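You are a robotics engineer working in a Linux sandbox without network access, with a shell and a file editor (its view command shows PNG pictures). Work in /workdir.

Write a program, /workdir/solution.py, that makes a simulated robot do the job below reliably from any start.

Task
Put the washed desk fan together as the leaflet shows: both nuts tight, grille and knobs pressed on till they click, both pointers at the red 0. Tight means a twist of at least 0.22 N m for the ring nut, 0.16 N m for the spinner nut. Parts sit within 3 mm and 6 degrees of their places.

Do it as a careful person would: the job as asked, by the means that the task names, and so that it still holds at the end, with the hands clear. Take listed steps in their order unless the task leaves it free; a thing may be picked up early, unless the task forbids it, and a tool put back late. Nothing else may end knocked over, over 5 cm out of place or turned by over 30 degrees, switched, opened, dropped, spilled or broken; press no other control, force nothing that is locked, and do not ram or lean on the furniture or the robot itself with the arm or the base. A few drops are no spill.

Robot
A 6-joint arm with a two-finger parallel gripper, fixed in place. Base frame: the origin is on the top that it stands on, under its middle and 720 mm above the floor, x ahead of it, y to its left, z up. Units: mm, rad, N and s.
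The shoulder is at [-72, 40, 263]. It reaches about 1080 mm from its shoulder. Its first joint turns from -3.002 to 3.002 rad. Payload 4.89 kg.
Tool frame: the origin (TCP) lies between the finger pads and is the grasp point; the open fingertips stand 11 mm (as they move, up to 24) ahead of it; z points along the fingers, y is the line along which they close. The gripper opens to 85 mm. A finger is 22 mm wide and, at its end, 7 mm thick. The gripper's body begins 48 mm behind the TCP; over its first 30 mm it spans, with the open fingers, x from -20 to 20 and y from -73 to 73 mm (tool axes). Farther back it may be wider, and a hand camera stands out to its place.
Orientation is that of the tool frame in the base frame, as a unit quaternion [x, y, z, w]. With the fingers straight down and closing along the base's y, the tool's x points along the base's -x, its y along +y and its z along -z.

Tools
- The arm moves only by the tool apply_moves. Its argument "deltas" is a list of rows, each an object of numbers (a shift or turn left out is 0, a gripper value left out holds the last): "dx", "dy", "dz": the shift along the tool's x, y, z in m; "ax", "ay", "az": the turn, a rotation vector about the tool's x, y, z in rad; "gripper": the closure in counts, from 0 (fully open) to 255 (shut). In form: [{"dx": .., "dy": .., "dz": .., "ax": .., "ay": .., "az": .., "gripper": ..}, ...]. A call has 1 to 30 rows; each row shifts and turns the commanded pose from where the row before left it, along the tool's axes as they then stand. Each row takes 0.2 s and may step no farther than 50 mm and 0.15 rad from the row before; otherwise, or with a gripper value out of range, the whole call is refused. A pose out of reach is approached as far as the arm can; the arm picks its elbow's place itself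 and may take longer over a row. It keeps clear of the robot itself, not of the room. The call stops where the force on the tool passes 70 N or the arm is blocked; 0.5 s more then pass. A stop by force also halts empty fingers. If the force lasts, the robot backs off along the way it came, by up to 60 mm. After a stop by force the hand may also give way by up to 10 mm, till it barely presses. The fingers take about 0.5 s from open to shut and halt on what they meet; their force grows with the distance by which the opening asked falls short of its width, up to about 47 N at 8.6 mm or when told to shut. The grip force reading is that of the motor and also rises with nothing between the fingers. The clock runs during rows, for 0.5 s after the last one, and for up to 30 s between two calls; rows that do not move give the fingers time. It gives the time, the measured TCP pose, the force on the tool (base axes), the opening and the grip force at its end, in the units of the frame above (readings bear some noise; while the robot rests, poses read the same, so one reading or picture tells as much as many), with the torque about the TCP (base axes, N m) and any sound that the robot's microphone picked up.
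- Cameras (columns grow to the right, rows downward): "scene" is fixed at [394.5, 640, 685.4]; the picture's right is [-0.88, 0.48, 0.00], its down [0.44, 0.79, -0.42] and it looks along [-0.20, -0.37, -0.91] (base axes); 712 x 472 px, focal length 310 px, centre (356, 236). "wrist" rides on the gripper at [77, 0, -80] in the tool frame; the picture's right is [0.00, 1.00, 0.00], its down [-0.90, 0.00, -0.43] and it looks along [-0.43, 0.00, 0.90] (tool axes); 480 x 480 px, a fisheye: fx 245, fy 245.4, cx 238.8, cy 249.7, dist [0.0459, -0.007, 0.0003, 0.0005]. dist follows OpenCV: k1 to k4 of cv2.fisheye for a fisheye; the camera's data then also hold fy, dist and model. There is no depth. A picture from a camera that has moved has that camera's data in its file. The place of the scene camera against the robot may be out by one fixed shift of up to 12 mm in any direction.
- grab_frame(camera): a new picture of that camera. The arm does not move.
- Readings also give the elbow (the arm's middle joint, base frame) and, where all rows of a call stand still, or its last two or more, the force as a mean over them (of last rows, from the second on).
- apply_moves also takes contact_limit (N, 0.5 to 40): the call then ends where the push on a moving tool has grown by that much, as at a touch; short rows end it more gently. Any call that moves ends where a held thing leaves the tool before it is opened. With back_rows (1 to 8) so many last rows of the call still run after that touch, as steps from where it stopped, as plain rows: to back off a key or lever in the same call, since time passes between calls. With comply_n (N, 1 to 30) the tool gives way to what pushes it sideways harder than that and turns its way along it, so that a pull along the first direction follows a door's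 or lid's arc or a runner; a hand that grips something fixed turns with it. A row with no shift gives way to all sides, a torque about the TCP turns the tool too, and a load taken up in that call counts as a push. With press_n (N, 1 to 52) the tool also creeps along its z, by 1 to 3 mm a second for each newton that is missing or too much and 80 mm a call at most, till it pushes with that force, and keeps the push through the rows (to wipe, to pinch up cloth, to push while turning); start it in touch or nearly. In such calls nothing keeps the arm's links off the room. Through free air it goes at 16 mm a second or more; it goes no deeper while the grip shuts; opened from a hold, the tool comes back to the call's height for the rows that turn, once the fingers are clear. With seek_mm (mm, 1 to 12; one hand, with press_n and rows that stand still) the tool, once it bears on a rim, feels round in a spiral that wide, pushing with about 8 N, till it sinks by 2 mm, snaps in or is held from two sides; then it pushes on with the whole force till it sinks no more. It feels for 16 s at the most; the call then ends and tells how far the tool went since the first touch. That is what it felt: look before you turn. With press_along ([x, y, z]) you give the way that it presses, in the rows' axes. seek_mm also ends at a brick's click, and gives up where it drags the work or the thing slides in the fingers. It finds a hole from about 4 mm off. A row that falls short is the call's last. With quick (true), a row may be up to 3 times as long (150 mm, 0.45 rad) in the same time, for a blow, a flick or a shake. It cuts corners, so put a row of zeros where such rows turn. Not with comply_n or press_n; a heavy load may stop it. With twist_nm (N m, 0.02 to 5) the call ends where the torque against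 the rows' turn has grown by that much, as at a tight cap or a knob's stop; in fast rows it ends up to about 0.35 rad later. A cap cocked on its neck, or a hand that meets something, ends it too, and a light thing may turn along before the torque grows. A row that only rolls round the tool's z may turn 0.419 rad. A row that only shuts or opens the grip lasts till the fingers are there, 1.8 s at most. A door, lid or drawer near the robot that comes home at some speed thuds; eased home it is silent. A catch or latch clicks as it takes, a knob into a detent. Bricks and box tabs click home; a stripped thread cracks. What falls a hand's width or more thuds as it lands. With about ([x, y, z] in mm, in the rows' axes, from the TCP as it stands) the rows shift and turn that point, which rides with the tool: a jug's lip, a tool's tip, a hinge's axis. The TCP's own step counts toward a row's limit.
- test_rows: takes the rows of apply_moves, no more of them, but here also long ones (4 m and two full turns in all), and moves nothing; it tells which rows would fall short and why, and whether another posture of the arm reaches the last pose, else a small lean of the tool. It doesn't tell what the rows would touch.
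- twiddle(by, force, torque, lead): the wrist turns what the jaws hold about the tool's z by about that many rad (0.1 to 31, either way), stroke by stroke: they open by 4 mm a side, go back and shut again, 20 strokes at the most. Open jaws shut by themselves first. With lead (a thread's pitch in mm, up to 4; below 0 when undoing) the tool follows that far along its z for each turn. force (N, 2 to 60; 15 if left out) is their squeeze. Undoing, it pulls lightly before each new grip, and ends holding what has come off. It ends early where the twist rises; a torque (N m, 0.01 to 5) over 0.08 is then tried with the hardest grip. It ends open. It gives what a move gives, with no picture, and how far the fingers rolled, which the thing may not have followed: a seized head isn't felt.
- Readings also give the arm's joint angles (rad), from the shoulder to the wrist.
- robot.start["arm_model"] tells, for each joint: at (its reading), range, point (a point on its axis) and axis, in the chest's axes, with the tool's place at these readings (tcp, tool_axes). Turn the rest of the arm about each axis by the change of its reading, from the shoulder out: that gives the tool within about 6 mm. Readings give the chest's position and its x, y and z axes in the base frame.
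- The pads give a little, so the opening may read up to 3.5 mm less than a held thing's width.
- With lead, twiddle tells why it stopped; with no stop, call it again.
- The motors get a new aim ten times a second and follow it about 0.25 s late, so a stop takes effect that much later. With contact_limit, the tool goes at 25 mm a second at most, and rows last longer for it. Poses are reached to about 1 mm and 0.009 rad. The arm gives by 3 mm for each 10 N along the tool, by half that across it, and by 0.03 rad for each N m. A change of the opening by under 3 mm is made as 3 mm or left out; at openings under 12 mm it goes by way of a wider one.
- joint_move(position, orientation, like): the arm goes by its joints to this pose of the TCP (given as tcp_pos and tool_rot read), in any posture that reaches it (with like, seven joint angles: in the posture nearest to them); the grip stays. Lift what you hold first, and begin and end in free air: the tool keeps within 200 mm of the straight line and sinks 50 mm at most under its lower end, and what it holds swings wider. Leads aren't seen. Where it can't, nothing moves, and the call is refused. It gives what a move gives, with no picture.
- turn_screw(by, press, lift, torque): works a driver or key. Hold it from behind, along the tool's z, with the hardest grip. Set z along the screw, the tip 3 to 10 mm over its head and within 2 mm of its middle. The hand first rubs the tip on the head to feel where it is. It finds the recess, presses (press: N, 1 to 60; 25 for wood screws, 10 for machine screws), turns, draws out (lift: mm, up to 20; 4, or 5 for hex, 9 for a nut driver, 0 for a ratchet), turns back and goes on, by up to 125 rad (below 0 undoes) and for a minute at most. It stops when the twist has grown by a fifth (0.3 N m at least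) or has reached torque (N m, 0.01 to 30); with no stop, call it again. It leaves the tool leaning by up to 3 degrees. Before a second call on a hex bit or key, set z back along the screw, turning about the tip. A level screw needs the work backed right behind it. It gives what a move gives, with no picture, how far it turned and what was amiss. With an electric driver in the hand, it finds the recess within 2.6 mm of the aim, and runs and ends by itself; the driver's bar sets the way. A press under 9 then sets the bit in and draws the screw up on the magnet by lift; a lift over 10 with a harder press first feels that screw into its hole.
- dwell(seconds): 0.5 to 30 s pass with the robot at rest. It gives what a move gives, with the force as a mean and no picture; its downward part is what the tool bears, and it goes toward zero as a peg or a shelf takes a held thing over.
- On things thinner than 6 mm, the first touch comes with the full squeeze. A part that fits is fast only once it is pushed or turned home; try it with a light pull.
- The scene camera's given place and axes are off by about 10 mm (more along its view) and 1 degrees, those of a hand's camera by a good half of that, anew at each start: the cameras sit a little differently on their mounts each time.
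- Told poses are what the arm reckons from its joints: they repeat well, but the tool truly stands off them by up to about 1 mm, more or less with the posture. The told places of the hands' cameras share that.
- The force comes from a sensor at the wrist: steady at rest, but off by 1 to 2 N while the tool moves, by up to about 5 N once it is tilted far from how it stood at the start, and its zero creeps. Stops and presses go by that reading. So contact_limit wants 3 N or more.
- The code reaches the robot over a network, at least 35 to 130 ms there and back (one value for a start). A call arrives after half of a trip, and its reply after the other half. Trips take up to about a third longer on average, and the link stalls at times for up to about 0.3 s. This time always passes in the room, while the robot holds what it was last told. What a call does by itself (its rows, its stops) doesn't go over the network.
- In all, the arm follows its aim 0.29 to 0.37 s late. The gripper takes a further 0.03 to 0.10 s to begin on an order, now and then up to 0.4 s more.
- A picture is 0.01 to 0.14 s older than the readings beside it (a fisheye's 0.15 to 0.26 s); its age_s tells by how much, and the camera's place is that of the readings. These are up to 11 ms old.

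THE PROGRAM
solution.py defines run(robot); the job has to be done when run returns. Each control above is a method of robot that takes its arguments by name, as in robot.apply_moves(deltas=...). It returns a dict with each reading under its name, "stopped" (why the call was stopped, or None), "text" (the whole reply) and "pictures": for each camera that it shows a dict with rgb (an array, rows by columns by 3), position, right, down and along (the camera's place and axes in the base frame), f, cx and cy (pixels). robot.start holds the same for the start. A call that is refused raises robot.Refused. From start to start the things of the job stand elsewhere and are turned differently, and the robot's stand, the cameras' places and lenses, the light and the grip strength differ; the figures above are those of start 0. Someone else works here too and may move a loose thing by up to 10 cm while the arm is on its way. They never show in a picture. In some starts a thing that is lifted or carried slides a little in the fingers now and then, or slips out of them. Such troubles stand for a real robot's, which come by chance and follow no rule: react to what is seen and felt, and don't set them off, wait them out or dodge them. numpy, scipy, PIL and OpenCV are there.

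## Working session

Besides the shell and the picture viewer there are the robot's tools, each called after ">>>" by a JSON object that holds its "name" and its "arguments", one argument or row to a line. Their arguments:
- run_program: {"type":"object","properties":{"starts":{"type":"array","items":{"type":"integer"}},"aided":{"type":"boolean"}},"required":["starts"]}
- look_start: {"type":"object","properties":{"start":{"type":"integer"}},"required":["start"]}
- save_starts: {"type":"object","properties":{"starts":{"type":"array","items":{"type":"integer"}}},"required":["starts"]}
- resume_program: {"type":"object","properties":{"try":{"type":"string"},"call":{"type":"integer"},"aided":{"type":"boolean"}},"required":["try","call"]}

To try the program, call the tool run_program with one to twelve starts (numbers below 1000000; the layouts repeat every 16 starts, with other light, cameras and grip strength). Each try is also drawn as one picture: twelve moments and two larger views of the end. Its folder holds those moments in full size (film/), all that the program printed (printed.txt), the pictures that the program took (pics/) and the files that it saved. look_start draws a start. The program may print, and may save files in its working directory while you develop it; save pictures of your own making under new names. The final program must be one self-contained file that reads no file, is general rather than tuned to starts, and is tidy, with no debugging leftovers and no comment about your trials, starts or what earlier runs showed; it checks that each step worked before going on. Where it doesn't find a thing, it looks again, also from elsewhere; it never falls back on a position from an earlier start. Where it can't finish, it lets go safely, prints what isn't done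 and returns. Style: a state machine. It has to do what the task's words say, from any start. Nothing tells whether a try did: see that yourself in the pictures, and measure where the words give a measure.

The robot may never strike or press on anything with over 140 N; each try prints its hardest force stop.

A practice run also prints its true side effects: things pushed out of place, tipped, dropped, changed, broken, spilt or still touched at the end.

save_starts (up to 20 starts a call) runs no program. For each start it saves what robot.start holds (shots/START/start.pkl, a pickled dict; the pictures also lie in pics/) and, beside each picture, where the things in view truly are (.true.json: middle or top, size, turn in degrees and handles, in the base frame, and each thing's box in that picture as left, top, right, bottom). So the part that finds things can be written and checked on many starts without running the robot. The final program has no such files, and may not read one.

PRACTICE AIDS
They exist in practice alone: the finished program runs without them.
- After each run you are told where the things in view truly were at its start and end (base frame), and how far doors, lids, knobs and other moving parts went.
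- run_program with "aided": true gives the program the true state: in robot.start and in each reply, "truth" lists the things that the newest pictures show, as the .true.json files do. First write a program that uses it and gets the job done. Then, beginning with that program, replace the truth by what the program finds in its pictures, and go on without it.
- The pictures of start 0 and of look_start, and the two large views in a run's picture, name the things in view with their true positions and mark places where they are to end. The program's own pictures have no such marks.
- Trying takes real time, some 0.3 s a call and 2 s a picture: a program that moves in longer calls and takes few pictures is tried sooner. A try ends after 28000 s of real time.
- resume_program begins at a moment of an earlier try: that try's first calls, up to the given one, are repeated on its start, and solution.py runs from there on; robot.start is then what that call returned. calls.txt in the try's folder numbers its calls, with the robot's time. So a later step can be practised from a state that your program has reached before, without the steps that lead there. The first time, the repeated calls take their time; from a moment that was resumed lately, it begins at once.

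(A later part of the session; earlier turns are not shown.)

>>> {"name": "run_program", "arguments": {
  "starts": [97,98,99,100,101,102,103,104,105,106,107,108]
}}

```text
start 97: the program ran to its end; ended at 896 s after 372 calls; force stops 0; side effects: none; picture: runs/045_start97/film.png
truly, at the start (base frame, mm): desk fan base middle [479.0, 369.0, 89.0], turned -175.0 degrees; rear guard middle [697.0, 303.0, 22.0], turned -178.0 degrees; three-winged rotor middle [248.0, 423.0, 20.0], turned -164.0 degrees; pointer knob middle [834.0, 376.0, 14.0], turned 107.0 degrees; pointer knob middle [733.0, 463.0, 14.0], turned -144.0 degrees; ring nut middle [662.0, 469.0, 12.0], turned 5.0 degrees; spinner nut middle [110.0, 427.0, 13.0], turned -52.0 degrees; front grille middle [121.0, 277.0, 40.0], turned 176.0 degrees; desk fan leaflet middle [538.0, -30.0, 133.0], turned 166.0 degrees
truly, at the end (base frame, mm): desk fan base middle [477.0, 363.0, 89.0], turned -179.0 degrees; rear guard middle [477.0, 329.0, 130.0], turned -166.0 degrees; three-winged rotor middle [476.0, 334.0, 152.0], turned -179.0 degrees; pointer knob middle [434.0, 449.0, 38.0], turned -179.0 degrees; pointer knob middle [518.0, 450.0, 38.0], turned 180.0 degrees; ring nut middle [478.0, 330.0, 123.0], turned 57.0 degrees; front grille middle [477.0, 329.0, 176.0], turned 150.0 degrees; desk fan leaflet middle [538.0, -30.0, 133.0], turned 166.0 degrees; blue parts tray middle [756.0, 351.0, 7.0], turned -178.0 degrees
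The fan is put together.

start 98: the program ran to its end; ended at 909 s after 349 calls; force stops 0; side effects: none; picture: runs/045_start98/film.png
truly, at the start (base frame, mm): desk fan base middle [466.0, 325.0, 89.0], turned 177.0 degrees; rear guard middle [766.0, 272.0, 22.0], turned -146.0 degrees; three-winged rotor middle [255.0, 432.0, 20.0], turned -160.0 degrees; pointer knob middle [906.0, 425.0, 14.0], turned -69.0 degrees; pointer knob middle [765.0, 441.0, 14.0], turned -51.0 degrees; ring nut middle [708.0, 491.0, 12.0], turned 89.0 degrees; spinner nut middle [117.0, 461.0, 13.0], turned 109.0 degrees; front grille middle [137.0, 279.0, 40.0], turned 180.0 degrees; desk fan leaflet middle [455.0, -81.0, 133.0], turned 166.0 degrees
truly, at the end (base frame, mm): desk fan base middle [461.0, 321.0, 89.0], turned 172.0 degrees; rear guard middle [456.0, 287.0, 130.0], turned -146.0 degrees; three-winged rotor middle [455.0, 292.0, 152.0], turned 177.0 degrees; pointer knob middle [514.0, 401.0, 38.0], turned 172.0 degrees; pointer knob middle [431.0, 412.0, 38.0], turned 171.0 degrees; ring nut middle [456.0, 287.0, 123.0], turned 11.0 degrees; front grille middle [456.0, 287.0, 176.0], turned 153.0 degrees; teal parts tray middle [188.0, 344.0, 7.0], turned 180.0 degrees; desk fan leaflet middle [455.0, -81.0, 133.0], turned 166.0 degrees
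The fan is put together.

start 99: the program ran to its end; ended at 896 s after 382 calls; force stops 0; side effects: none; picture: runs/045_start99/film.png
truly, at the start (base frame, mm): desk fan base middle [477.0, 268.0, 89.0], turned 176.0 degrees; rear guard middle [813.0, 180.0, 23.0], turned -164.0 degrees; three-winged rotor middle [258.0, 400.0, 20.0], turned -158.0 degrees; pointer knob middle [859.0, 408.0, 14.0], turned 177.0 degrees; pointer knob middle [667.0, 402.0, 14.0], turned 145.0 degrees; ring nut middle [647.0, 284.0, 12.0], turned 108.0 degrees; spinner nut middle [57.0, 434.0, 13.0], turned 158.0 degrees; front grille middle [147.0, 242.0, 40.0], turned -178.0 degrees
truly, at the end (base frame, mm): desk fan base middle [472.0, 265.0, 89.0], turned 169.0 degrees; rear guard middle [466.0, 232.0, 130.0], turned -162.0 degrees; three-winged rotor middle [464.0, 237.0, 152.0], turned 170.0 degrees; pointer knob middle [529.0, 341.0, 38.0], turned 168.0 degrees; pointer knob middle [447.0, 358.0, 38.0], turned 167.0 degrees; ring nut middle [465.0, 232.0, 123.0], turned 156.0 degrees; spinner nut middle [465.0, 232.0, 177.0], turned 176.0 degrees; front grille middle [466.0, 232.0, 176.0], turned 155.0 degrees; desk fan leaflet middle [424.0, -51.0, 133.0], turned 176.0 degrees; teal parts tray middle [194.0, 309.0, 7.0], turned -178.0 degrees
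The fan is put together.

start 100: the program ran to its end; ended at 928 s after 382 calls; force stops 0; side effects: none; picture: runs/045_start100/film.png
truly, at the start (base frame, mm): desk fan base middle [453.0, 360.0, 89.0], turned 179.0 degrees; rear guard middle [798.0, 276.0, 22.0], turned 179.0 degrees; three-winged rotor middle [259.0, 420.0, 20.0], turned -161.0 degrees; pointer knob middle [898.0, 421.0, 14.0], turned 154.0 degrees; pointer knob middle [842.0, 438.0, 14.0], turned 64.0 degrees; ring nut middle [672.0, 370.0, 12.0], turned 173.0 degrees; spinner nut middle [64.0, 415.0, 13.0], turned 97.0 degrees; front grille middle [141.0, 268.0, 40.0], turned 179.0 degrees; teal parts tray middle [192.0, 332.0, 7.0], turned 179.0 degrees
truly, at the end (base frame, mm): desk fan base middle [449.0, 353.0, 89.0], turned 173.0 degrees; rear guard middle [444.0, 319.0, 130.0], turned -174.0 degrees; three-winged rotor middle [443.0, 324.0, 152.0], turned -177.0 degrees; pointer knob middle [501.0, 434.0, 38.0], turned 175.0 degrees; pointer knob middle [417.0, 443.0, 38.0], turned 174.0 degrees; ring nut middle [445.0, 319.0, 123.0], turned -134.0 degrees; spinner nut middle [445.0, 319.0, 177.0], turned 132.0 degrees; front grille middle [444.0, 319.0, 176.0], turned 163.0 degrees; desk fan leaflet middle [566.0, 23.0, 133.0], turned 173.0 degrees; teal parts tray middle [192.0, 332.0, 7.0], turned 179.0 degrees
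The fan is put together.

start 101: the program ran to its end; ended at 951 s after 379 calls; force stops 0; side effects: none; picture: runs/045_start101/film.png
truly, at the start (base frame, mm): desk fan base middle [464.0, 330.0, 89.0], turned 179.0 degrees; rear guard middle [830.0, 264.0, 22.0], turned -90.0 degrees; three-winged rotor middle [267.0, 439.0, 20.0], turned -164.0 degrees; pointer knob middle [878.0, 491.0, 14.0], turned -48.0 degrees; pointer knob middle [782.0, 482.0, 14.0], turned -116.0 degrees; ring nut middle [656.0, 382.0, 12.0], turned 7.0 degrees; spinner nut middle [115.0, 434.0, 13.0], turned -23.0 degrees; front grille middle [140.0, 294.0, 40.0], turned 176.0 degrees; desk fan leaflet middle [442.0, -15.0, 133.0], turned 172.0 degrees; blue parts tray middle [772.0, 339.0, 7.0], turned -176.0 degrees
truly, at the end (base frame, mm): desk fan base middle [459.0, 327.0, 89.0], turned 174.0 degrees; rear guard middle [455.0, 295.0, 130.0], turned -83.0 degrees; three-winged rotor middle [454.0, 299.0, 152.0], turned 178.0 degrees; pointer knob middle [509.0, 409.0, 38.0], turned 176.0 degrees; pointer knob middle [426.0, 417.0, 38.0], turned 174.0 degrees; ring nut middle [456.0, 294.0, 123.0], turned 40.0 degrees; front grille middle [455.0, 295.0, 176.0], turned 146.0 degrees; desk fan leaflet middle [442.0, -15.0, 133.0], turned 172.0 degrees; teal parts tray middle [194.0, 355.0, 7.0], turned 176.0 degrees
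pick: the knob is no longer where it was
The fan is put together.

start 102: the program ran to its end; ended at 946 s after 372 calls; force stops 0; side effects: none; picture: runs/045_start102/film.png
truly, at the start (base frame, mm): desk fan base middle [470.0, 338.0, 89.0], turned -172.0 degrees; rear guard middle [810.0, 272.0, 22.0], turned -175.0 degrees; three-winged rotor middle [247.0, 437.0, 20.0], turned -158.0 degrees; pointer knob middle [834.0, 472.0, 14.0], turned 86.0 degrees; pointer knob middle [781.0, 437.0, 14.0], turned 25.0 degrees; ring nut middle [692.0, 396.0, 12.0], turned -83.0 degrees; spinner nut middle [74.0, 434.0, 13.0], turned -151.0 degrees; front grille middle [136.0, 280.0, 40.0], turned -178.0 degrees; desk fan leaflet middle [462.0, -10.0, 133.0], turned -176.0 degrees; teal parts tray middle [184.0, 347.0, 7.0], turned -178.0 degrees; blue parts tray middle [765.0, 323.0, 7.0], turned -175.0 degrees
truly, at the end (base frame, mm): desk fan base middle [467.0, 335.0, 89.0], turned -178.0 degrees; rear guard middle [468.0, 302.0, 130.0], turned -163.0 degrees; three-winged rotor middle [467.0, 307.0, 152.0], turned 179.0 degrees; pointer knob middle [423.0, 421.0, 38.0], turned -177.0 degrees; pointer knob middle [507.0, 423.0, 38.0], turned -178.0 degrees; ring nut middle [468.0, 302.0, 123.0], turned -46.0 degrees; front grille middle [468.0, 302.0, 176.0], turned 153.0 degrees; desk fan leaflet middle [462.0, -10.0, 133.0], turned -176.0 degrees
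The fan is put together.

start 103: the program ran to its end; ended at 935 s after 378 calls; force stops 0; side effects: none; picture: runs/045_start103/film.png
truly, at the start (base frame, mm): desk fan base middle [470.0, 345.0, 89.0], turned 174.0 degrees; rear guard middle [824.0, 283.0, 22.0], turned 126.0 degrees; three-winged rotor middle [263.0, 441.0, 20.0], turned -159.0 degrees; pointer knob middle [818.0, 449.0, 14.0], turned -176.0 degrees; pointer knob middle [767.0, 506.0, 14.0], turned 146.0 degrees; ring nut middle [683.0, 488.0, 12.0], turned -162.0 degrees; spinner nut middle [109.0, 481.0, 13.0], turned -14.0 degrees; front grille middle [149.0, 286.0, 40.0], turned -179.0 degrees; teal parts tray middle [197.0, 352.0, 7.0], turned -179.0 degrees
truly, at the end (base frame, mm): desk fan base middle [467.0, 340.0, 89.0], turned 168.0 degrees; rear guard middle [461.0, 307.0, 130.0], turned 124.0 degrees; three-winged rotor middle [459.0, 312.0, 152.0], turned 179.0 degrees; pointer knob middle [526.0, 416.0, 38.0], turned 167.0 degrees; pointer knob middle [444.0, 433.0, 38.0], turned 168.0 degrees; ring nut middle [461.0, 307.0, 123.0], turned 105.0 degrees; spinner nut middle [461.0, 307.0, 177.0], turned -81.0 degrees; front grille middle [461.0, 307.0, 176.0], turned 155.0 degrees; desk fan leaflet middle [451.0, 2.0, 133.0], turned -175.0 degrees; teal parts tray middle [197.0, 352.0, 7.0], turned -179.0 degrees
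pick: the rotor is no longer where it was
The fan is put together.

start 104: the program ran to its end; ended at 969 s after 375 calls; force stops 0; side effects: none; picture: runs/045_start104/film.png
truly, at the start (base frame, mm): desk fan base middle [452.0, 349.0, 89.0], turned 179.0 degrees; rear guard middle [692.0, 269.0, 22.0], turned 54.0 degrees; three-winged rotor middle [249.0, 423.0, 20.0], turned -163.0 degrees; pointer knob middle [871.0, 436.0, 14.0], turned -80.0 degrees; pointer knob middle [739.0, 454.0, 14.0], turned 168.0 degrees; ring nut middle [656.0, 468.0, 12.0], turned 140.0 degrees; spinner nut middle [55.0, 463.0, 13.0], turned -65.0 degrees; front grille middle [124.0, 276.0, 40.0], turned 177.0 degrees; teal parts tray middle [177.0, 338.0, 7.0], turned 177.0 degrees
truly, at the end (base frame, mm): desk fan base middle [447.0, 344.0, 89.0], turned 174.0 degrees; rear guard middle [443.0, 310.0, 130.0], turned 53.0 degrees; three-winged rotor middle [441.0, 315.0, 152.0], turned -179.0 degrees; pointer knob middle [498.0, 426.0, 38.0], turned 174.0 degrees; pointer knob middle [415.0, 435.0, 38.0], turned 173.0 degrees; ring nut middle [444.0, 311.0, 123.0], turned 135.0 degrees; spinner nut middle [444.0, 311.0, 177.0], turned 162.0 degrees; front grille middle [443.0, 310.0, 176.0], turned 150.0 degrees; teal parts tray middle [177.0, 338.0, 7.0], turned 177.0 degrees
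pick: the ring nut is no longer where it was
The fan is put together.

start 105: the program ran to its end; ended at 938 s after 379 calls; force stops 0; side effects: none; picture: runs/045_start105/film.png
truly, at the start (base frame, mm): desk fan base middle [466.0, 286.0, 89.0], turned 6.0 degrees; rear guard middle [760.0, 236.0, 22.0], turned -2.0 degrees; three-winged rotor middle [249.0, 427.0, 20.0], turned -158.0 degrees; pointer knob middle [919.0, 396.0, 10.0], turned -144.0 degrees; pointer knob middle [767.0, 454.0, 14.0], turned -177.0 degrees; ring nut middle [643.0, 438.0, 12.0], turned -140.0 degrees; spinner nut middle [71.0, 456.0, 13.0], turned -11.0 degrees; front grille middle [138.0, 270.0, 40.0], turned -178.0 degrees; desk fan leaflet middle [530.0, -50.0, 133.0], turned -169.0 degrees; blue parts tray middle [744.0, 320.0, 7.0], turned 179.0 degrees
truly, at the end (base frame, mm): desk fan base middle [460.0, 288.0, 89.0], turned 5.0 degrees; rear guard middle [457.0, 321.0, 130.0], turned -161.0 degrees; three-winged rotor middle [455.0, 326.0, 152.0], turned -178.0 degrees; pointer knob middle [510.0, 205.0, 38.0], turned 5.0 degrees; pointer knob middle [426.0, 198.0, 38.0], turned 4.0 degrees; ring nut middle [457.0, 321.0, 123.0], turned -163.0 degrees; front grille middle [457.0, 321.0, 176.0], turned 156.0 degrees; teal parts tray middle [186.0, 336.0, 7.0], turned -178.0 degrees
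The fan is put together.

start 106: the program ran to its end; ended at 913 s after 377 calls; force stops 0; side effects: none; picture: runs/045_start106/film.png
truly, at the start (base frame, mm): desk fan base middle [485.0, 365.0, 89.0], turned 176.0 degrees; rear guard middle [828.0, 283.0, 22.0], turned -174.0 degrees; three-winged rotor middle [270.0, 409.0, 20.0], turned -167.0 degrees; pointer knob middle [898.0, 454.0, 14.0], turned 149.0 degrees; pointer knob middle [704.0, 460.0, 14.0], turned 26.0 degrees; ring nut middle [663.0, 344.0, 12.0], turned -176.0 degrees; spinner nut middle [98.0, 401.0, 13.0], turned -79.0 degrees; front grille middle [136.0, 270.0, 40.0], turned 173.0 degrees; teal parts tray middle [193.0, 329.0, 7.0], turned 173.0 degrees; desk fan leaflet middle [497.0, -53.0, 133.0], turned 172.0 degrees
truly, at the end (base frame, mm): desk fan base middle [486.0, 362.0, 89.0], turned 169.0 degrees; rear guard middle [480.0, 329.0, 130.0], turned -178.0 degrees; three-winged rotor middle [478.0, 334.0, 152.0], turned -178.0 degrees; pointer knob middle [543.0, 440.0, 38.0], turned 170.0 degrees; pointer knob middle [460.0, 455.0, 38.0], turned 170.0 degrees; ring nut middle [479.0, 330.0, 123.0], turned 23.0 degrees; spinner nut middle [479.0, 330.0, 177.0], turned -172.0 degrees; front grille middle [480.0, 329.0, 176.0], turned 147.0 degrees; teal parts tray middle [193.0, 329.0, 7.0], turned 173.0 degrees
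The fan is put together.

start 107: the program ran to its end; ended at 1090 s after 476 calls; force stops 0; side effects: none; picture: runs/045_start107/film.png
truly, at the start (base frame, mm): desk fan base middle [419.0, 276.0, 89.0], turned -3.0 degrees; rear guard middle [780.0, 302.0, 22.0], turned 174.0 degrees; three-winged rotor middle [210.0, 423.0, 20.0], turned -162.0 degrees; pointer knob middle [863.0, 490.0, 14.0], turned -33.0 degrees; pointer knob middle [694.0, 460.0, 14.0], turned -57.0 degrees; ring nut middle [610.0, 430.0, 12.0], turned 89.0 degrees; spinner nut middle [41.0, 453.0, 13.0], turned 113.0 degrees; front grille middle [89.0, 273.0, 40.0], turned 178.0 degrees; teal parts tray middle [141.0, 337.0, 7.0], turned 178.0 degrees
truly, at the end (base frame, mm): desk fan base middle [410.0, 278.0, 89.0], turned -10.0 degrees; rear guard middle [416.0, 311.0, 130.0], turned -5.0 degrees; three-winged rotor middle [414.0, 316.0, 152.0], turned -177.0 degrees; pointer knob middle [437.0, 186.0, 38.0], turned -9.0 degrees; pointer knob middle [354.0, 201.0, 38.0], turned -10.0 degrees; ring nut middle [416.0, 311.0, 123.0], turned 86.0 degrees; spinner nut middle [416.0, 311.0, 177.0], turned 55.0 degrees; front grille middle [416.0, 311.0, 176.0], turned 143.0 degrees; teal parts tray middle [141.0, 337.0, 7.0], turned 178.0 degrees
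place: stopped in row 5: the held thing left the tool; the commanded pose is now the measured one
The fan is put together.

start 108: the program ran to its end; ended at 871 s after 352 calls; force stops 0; side effects: none; picture: runs/045_start108/film.png
truly, at the start (base frame, mm): desk fan base middle [425.0, 356.0, 89.0], turned -170.0 degrees; rear guard middle [756.0, 257.0, 22.0], turned 174.0 degrees; three-winged rotor middle [207.0, 431.0, 20.0], turned -160.0 degrees; pointer knob middle [841.0, 521.0, 10.0], turned -134.0 degrees; pointer knob middle [767.0, 401.0, 14.0], turned 170.0 degrees; ring nut middle [608.0, 391.0, 12.0], turned 40.0 degrees; spinner nut middle [15.0, 469.0, 13.0], turned -103.0 degrees; front grille middle [90.0, 277.0, 40.0], turned 180.0 degrees; desk fan leaflet middle [472.0, -31.0, 133.0], turned -176.0 degrees; blue parts tray middle [704.0, 340.0, 7.0], turned 165.0 degrees
truly, at the end (base frame, mm): desk fan base middle [422.0, 352.0, 89.0], turned -175.0 degrees; rear guard middle [426.0, 319.0, 130.0], turned -169.0 degrees; three-winged rotor middle [423.0, 324.0, 152.0], turned -177.0 degrees; pointer knob middle [372.0, 435.0, 38.0], turned -176.0 degrees; pointer knob middle [456.0, 442.0, 38.0], turned -175.0 degrees; ring nut middle [425.0, 319.0, 123.0], turned 107.0 degrees; spinner nut middle [425.0, 319.0, 177.0], turned -107.0 degrees; front grille middle [426.0, 319.0, 176.0], turned 155.0 degrees; desk fan leaflet middle [472.0, -31.0, 133.0], turned -176.0 degrees; blue parts tray middle [704.0, 340.0, 7.0], turned 165.0 degrees
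truly, parts that move: pedal bin lid turns from 0 (shut) to 94 (open) degrees: -0 at the start, -0 to -0 on the way, -0 at the end
The fan is put together.
```

```bash
cd /workdir && cmp solution.py runs/045_start108/solution.py && cmp solution.py core.py && echo final file is the tested one; grep -nE "note\(|truth|pickle|open\(|start [0-9]" solution.py; python - <<'E'
import glob,cv2,numpy as np
ims=[]
for s in range(97,109):
    im=cv2.imread(sorted(glob.glob(f'runs/045_start{s}/film/*.png'))[-1]); im=cv2.resize(im,(480,318),interpolation=cv2.INTER_AREA)
    cv2.putText(im,str(s),(5,20),0,0.7,(0,255,255),2); ims.append(im)
cv2.imwrite('pics/ends_045.png',np.vstack([np.hstack(ims[i:i+3]) for i in range(0,12,3)]))
E
```

```text
final file is the tested one
```

View /workdir/pics/ends_045.png

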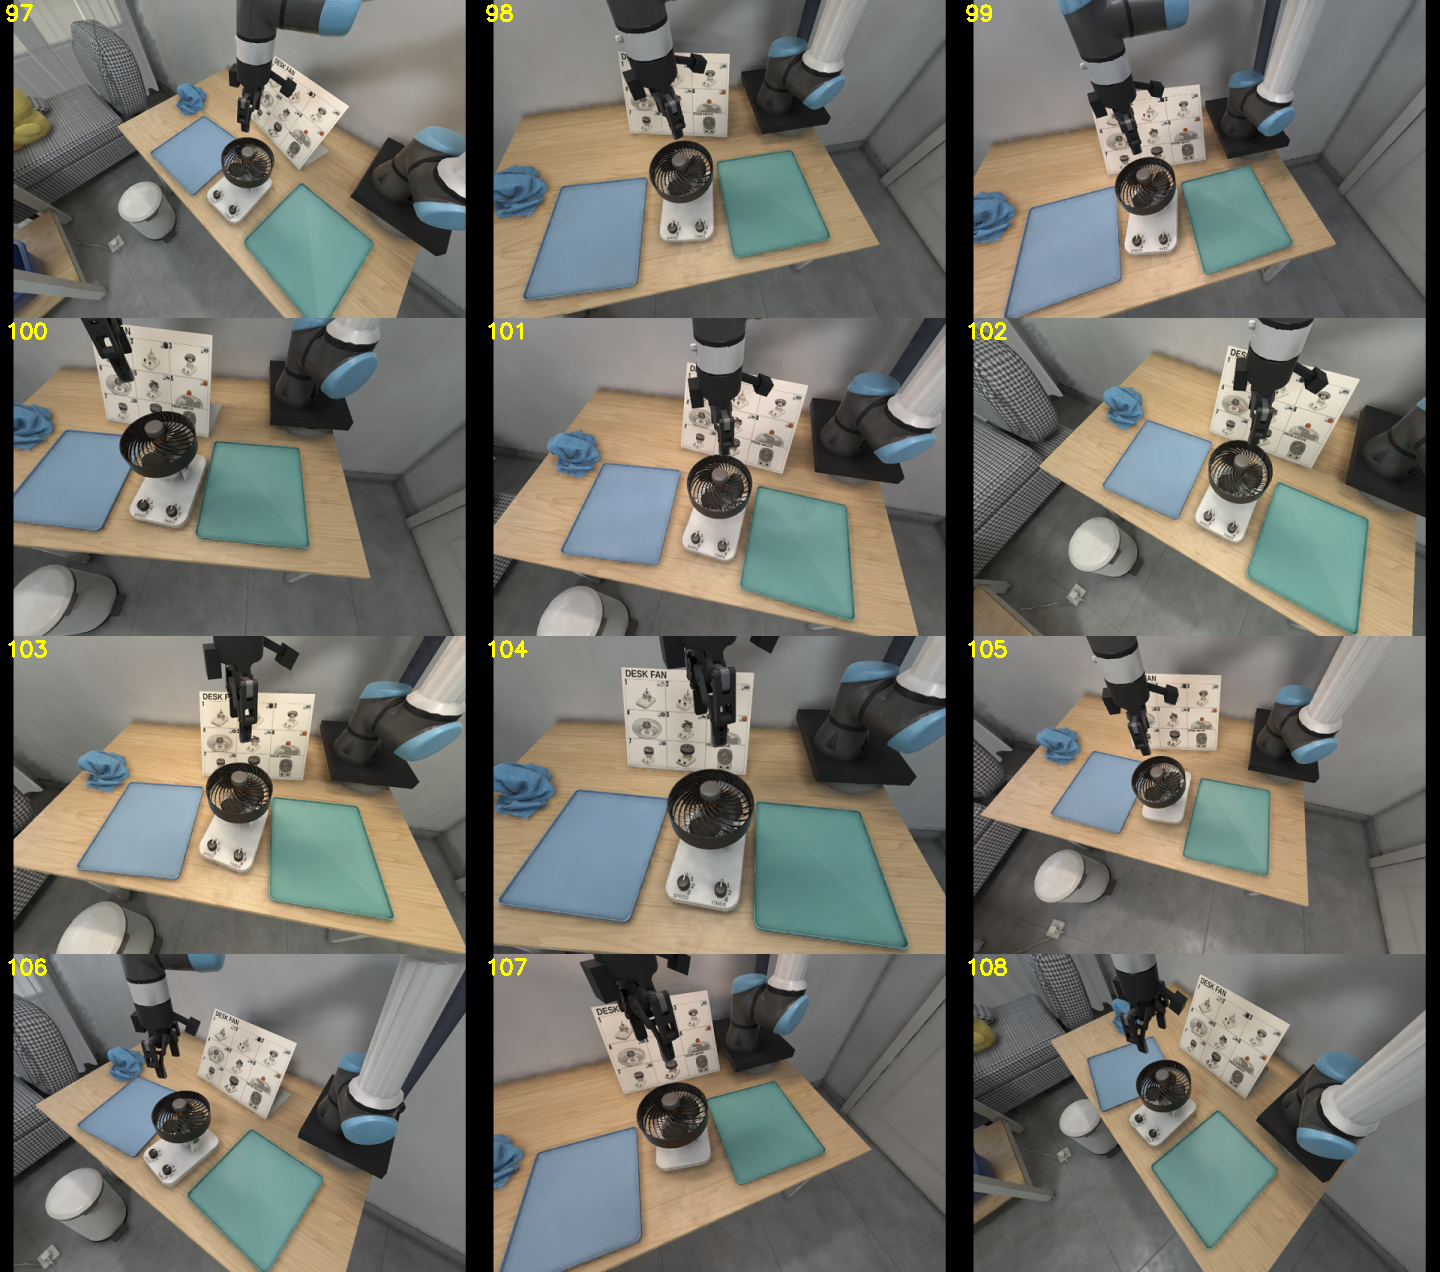

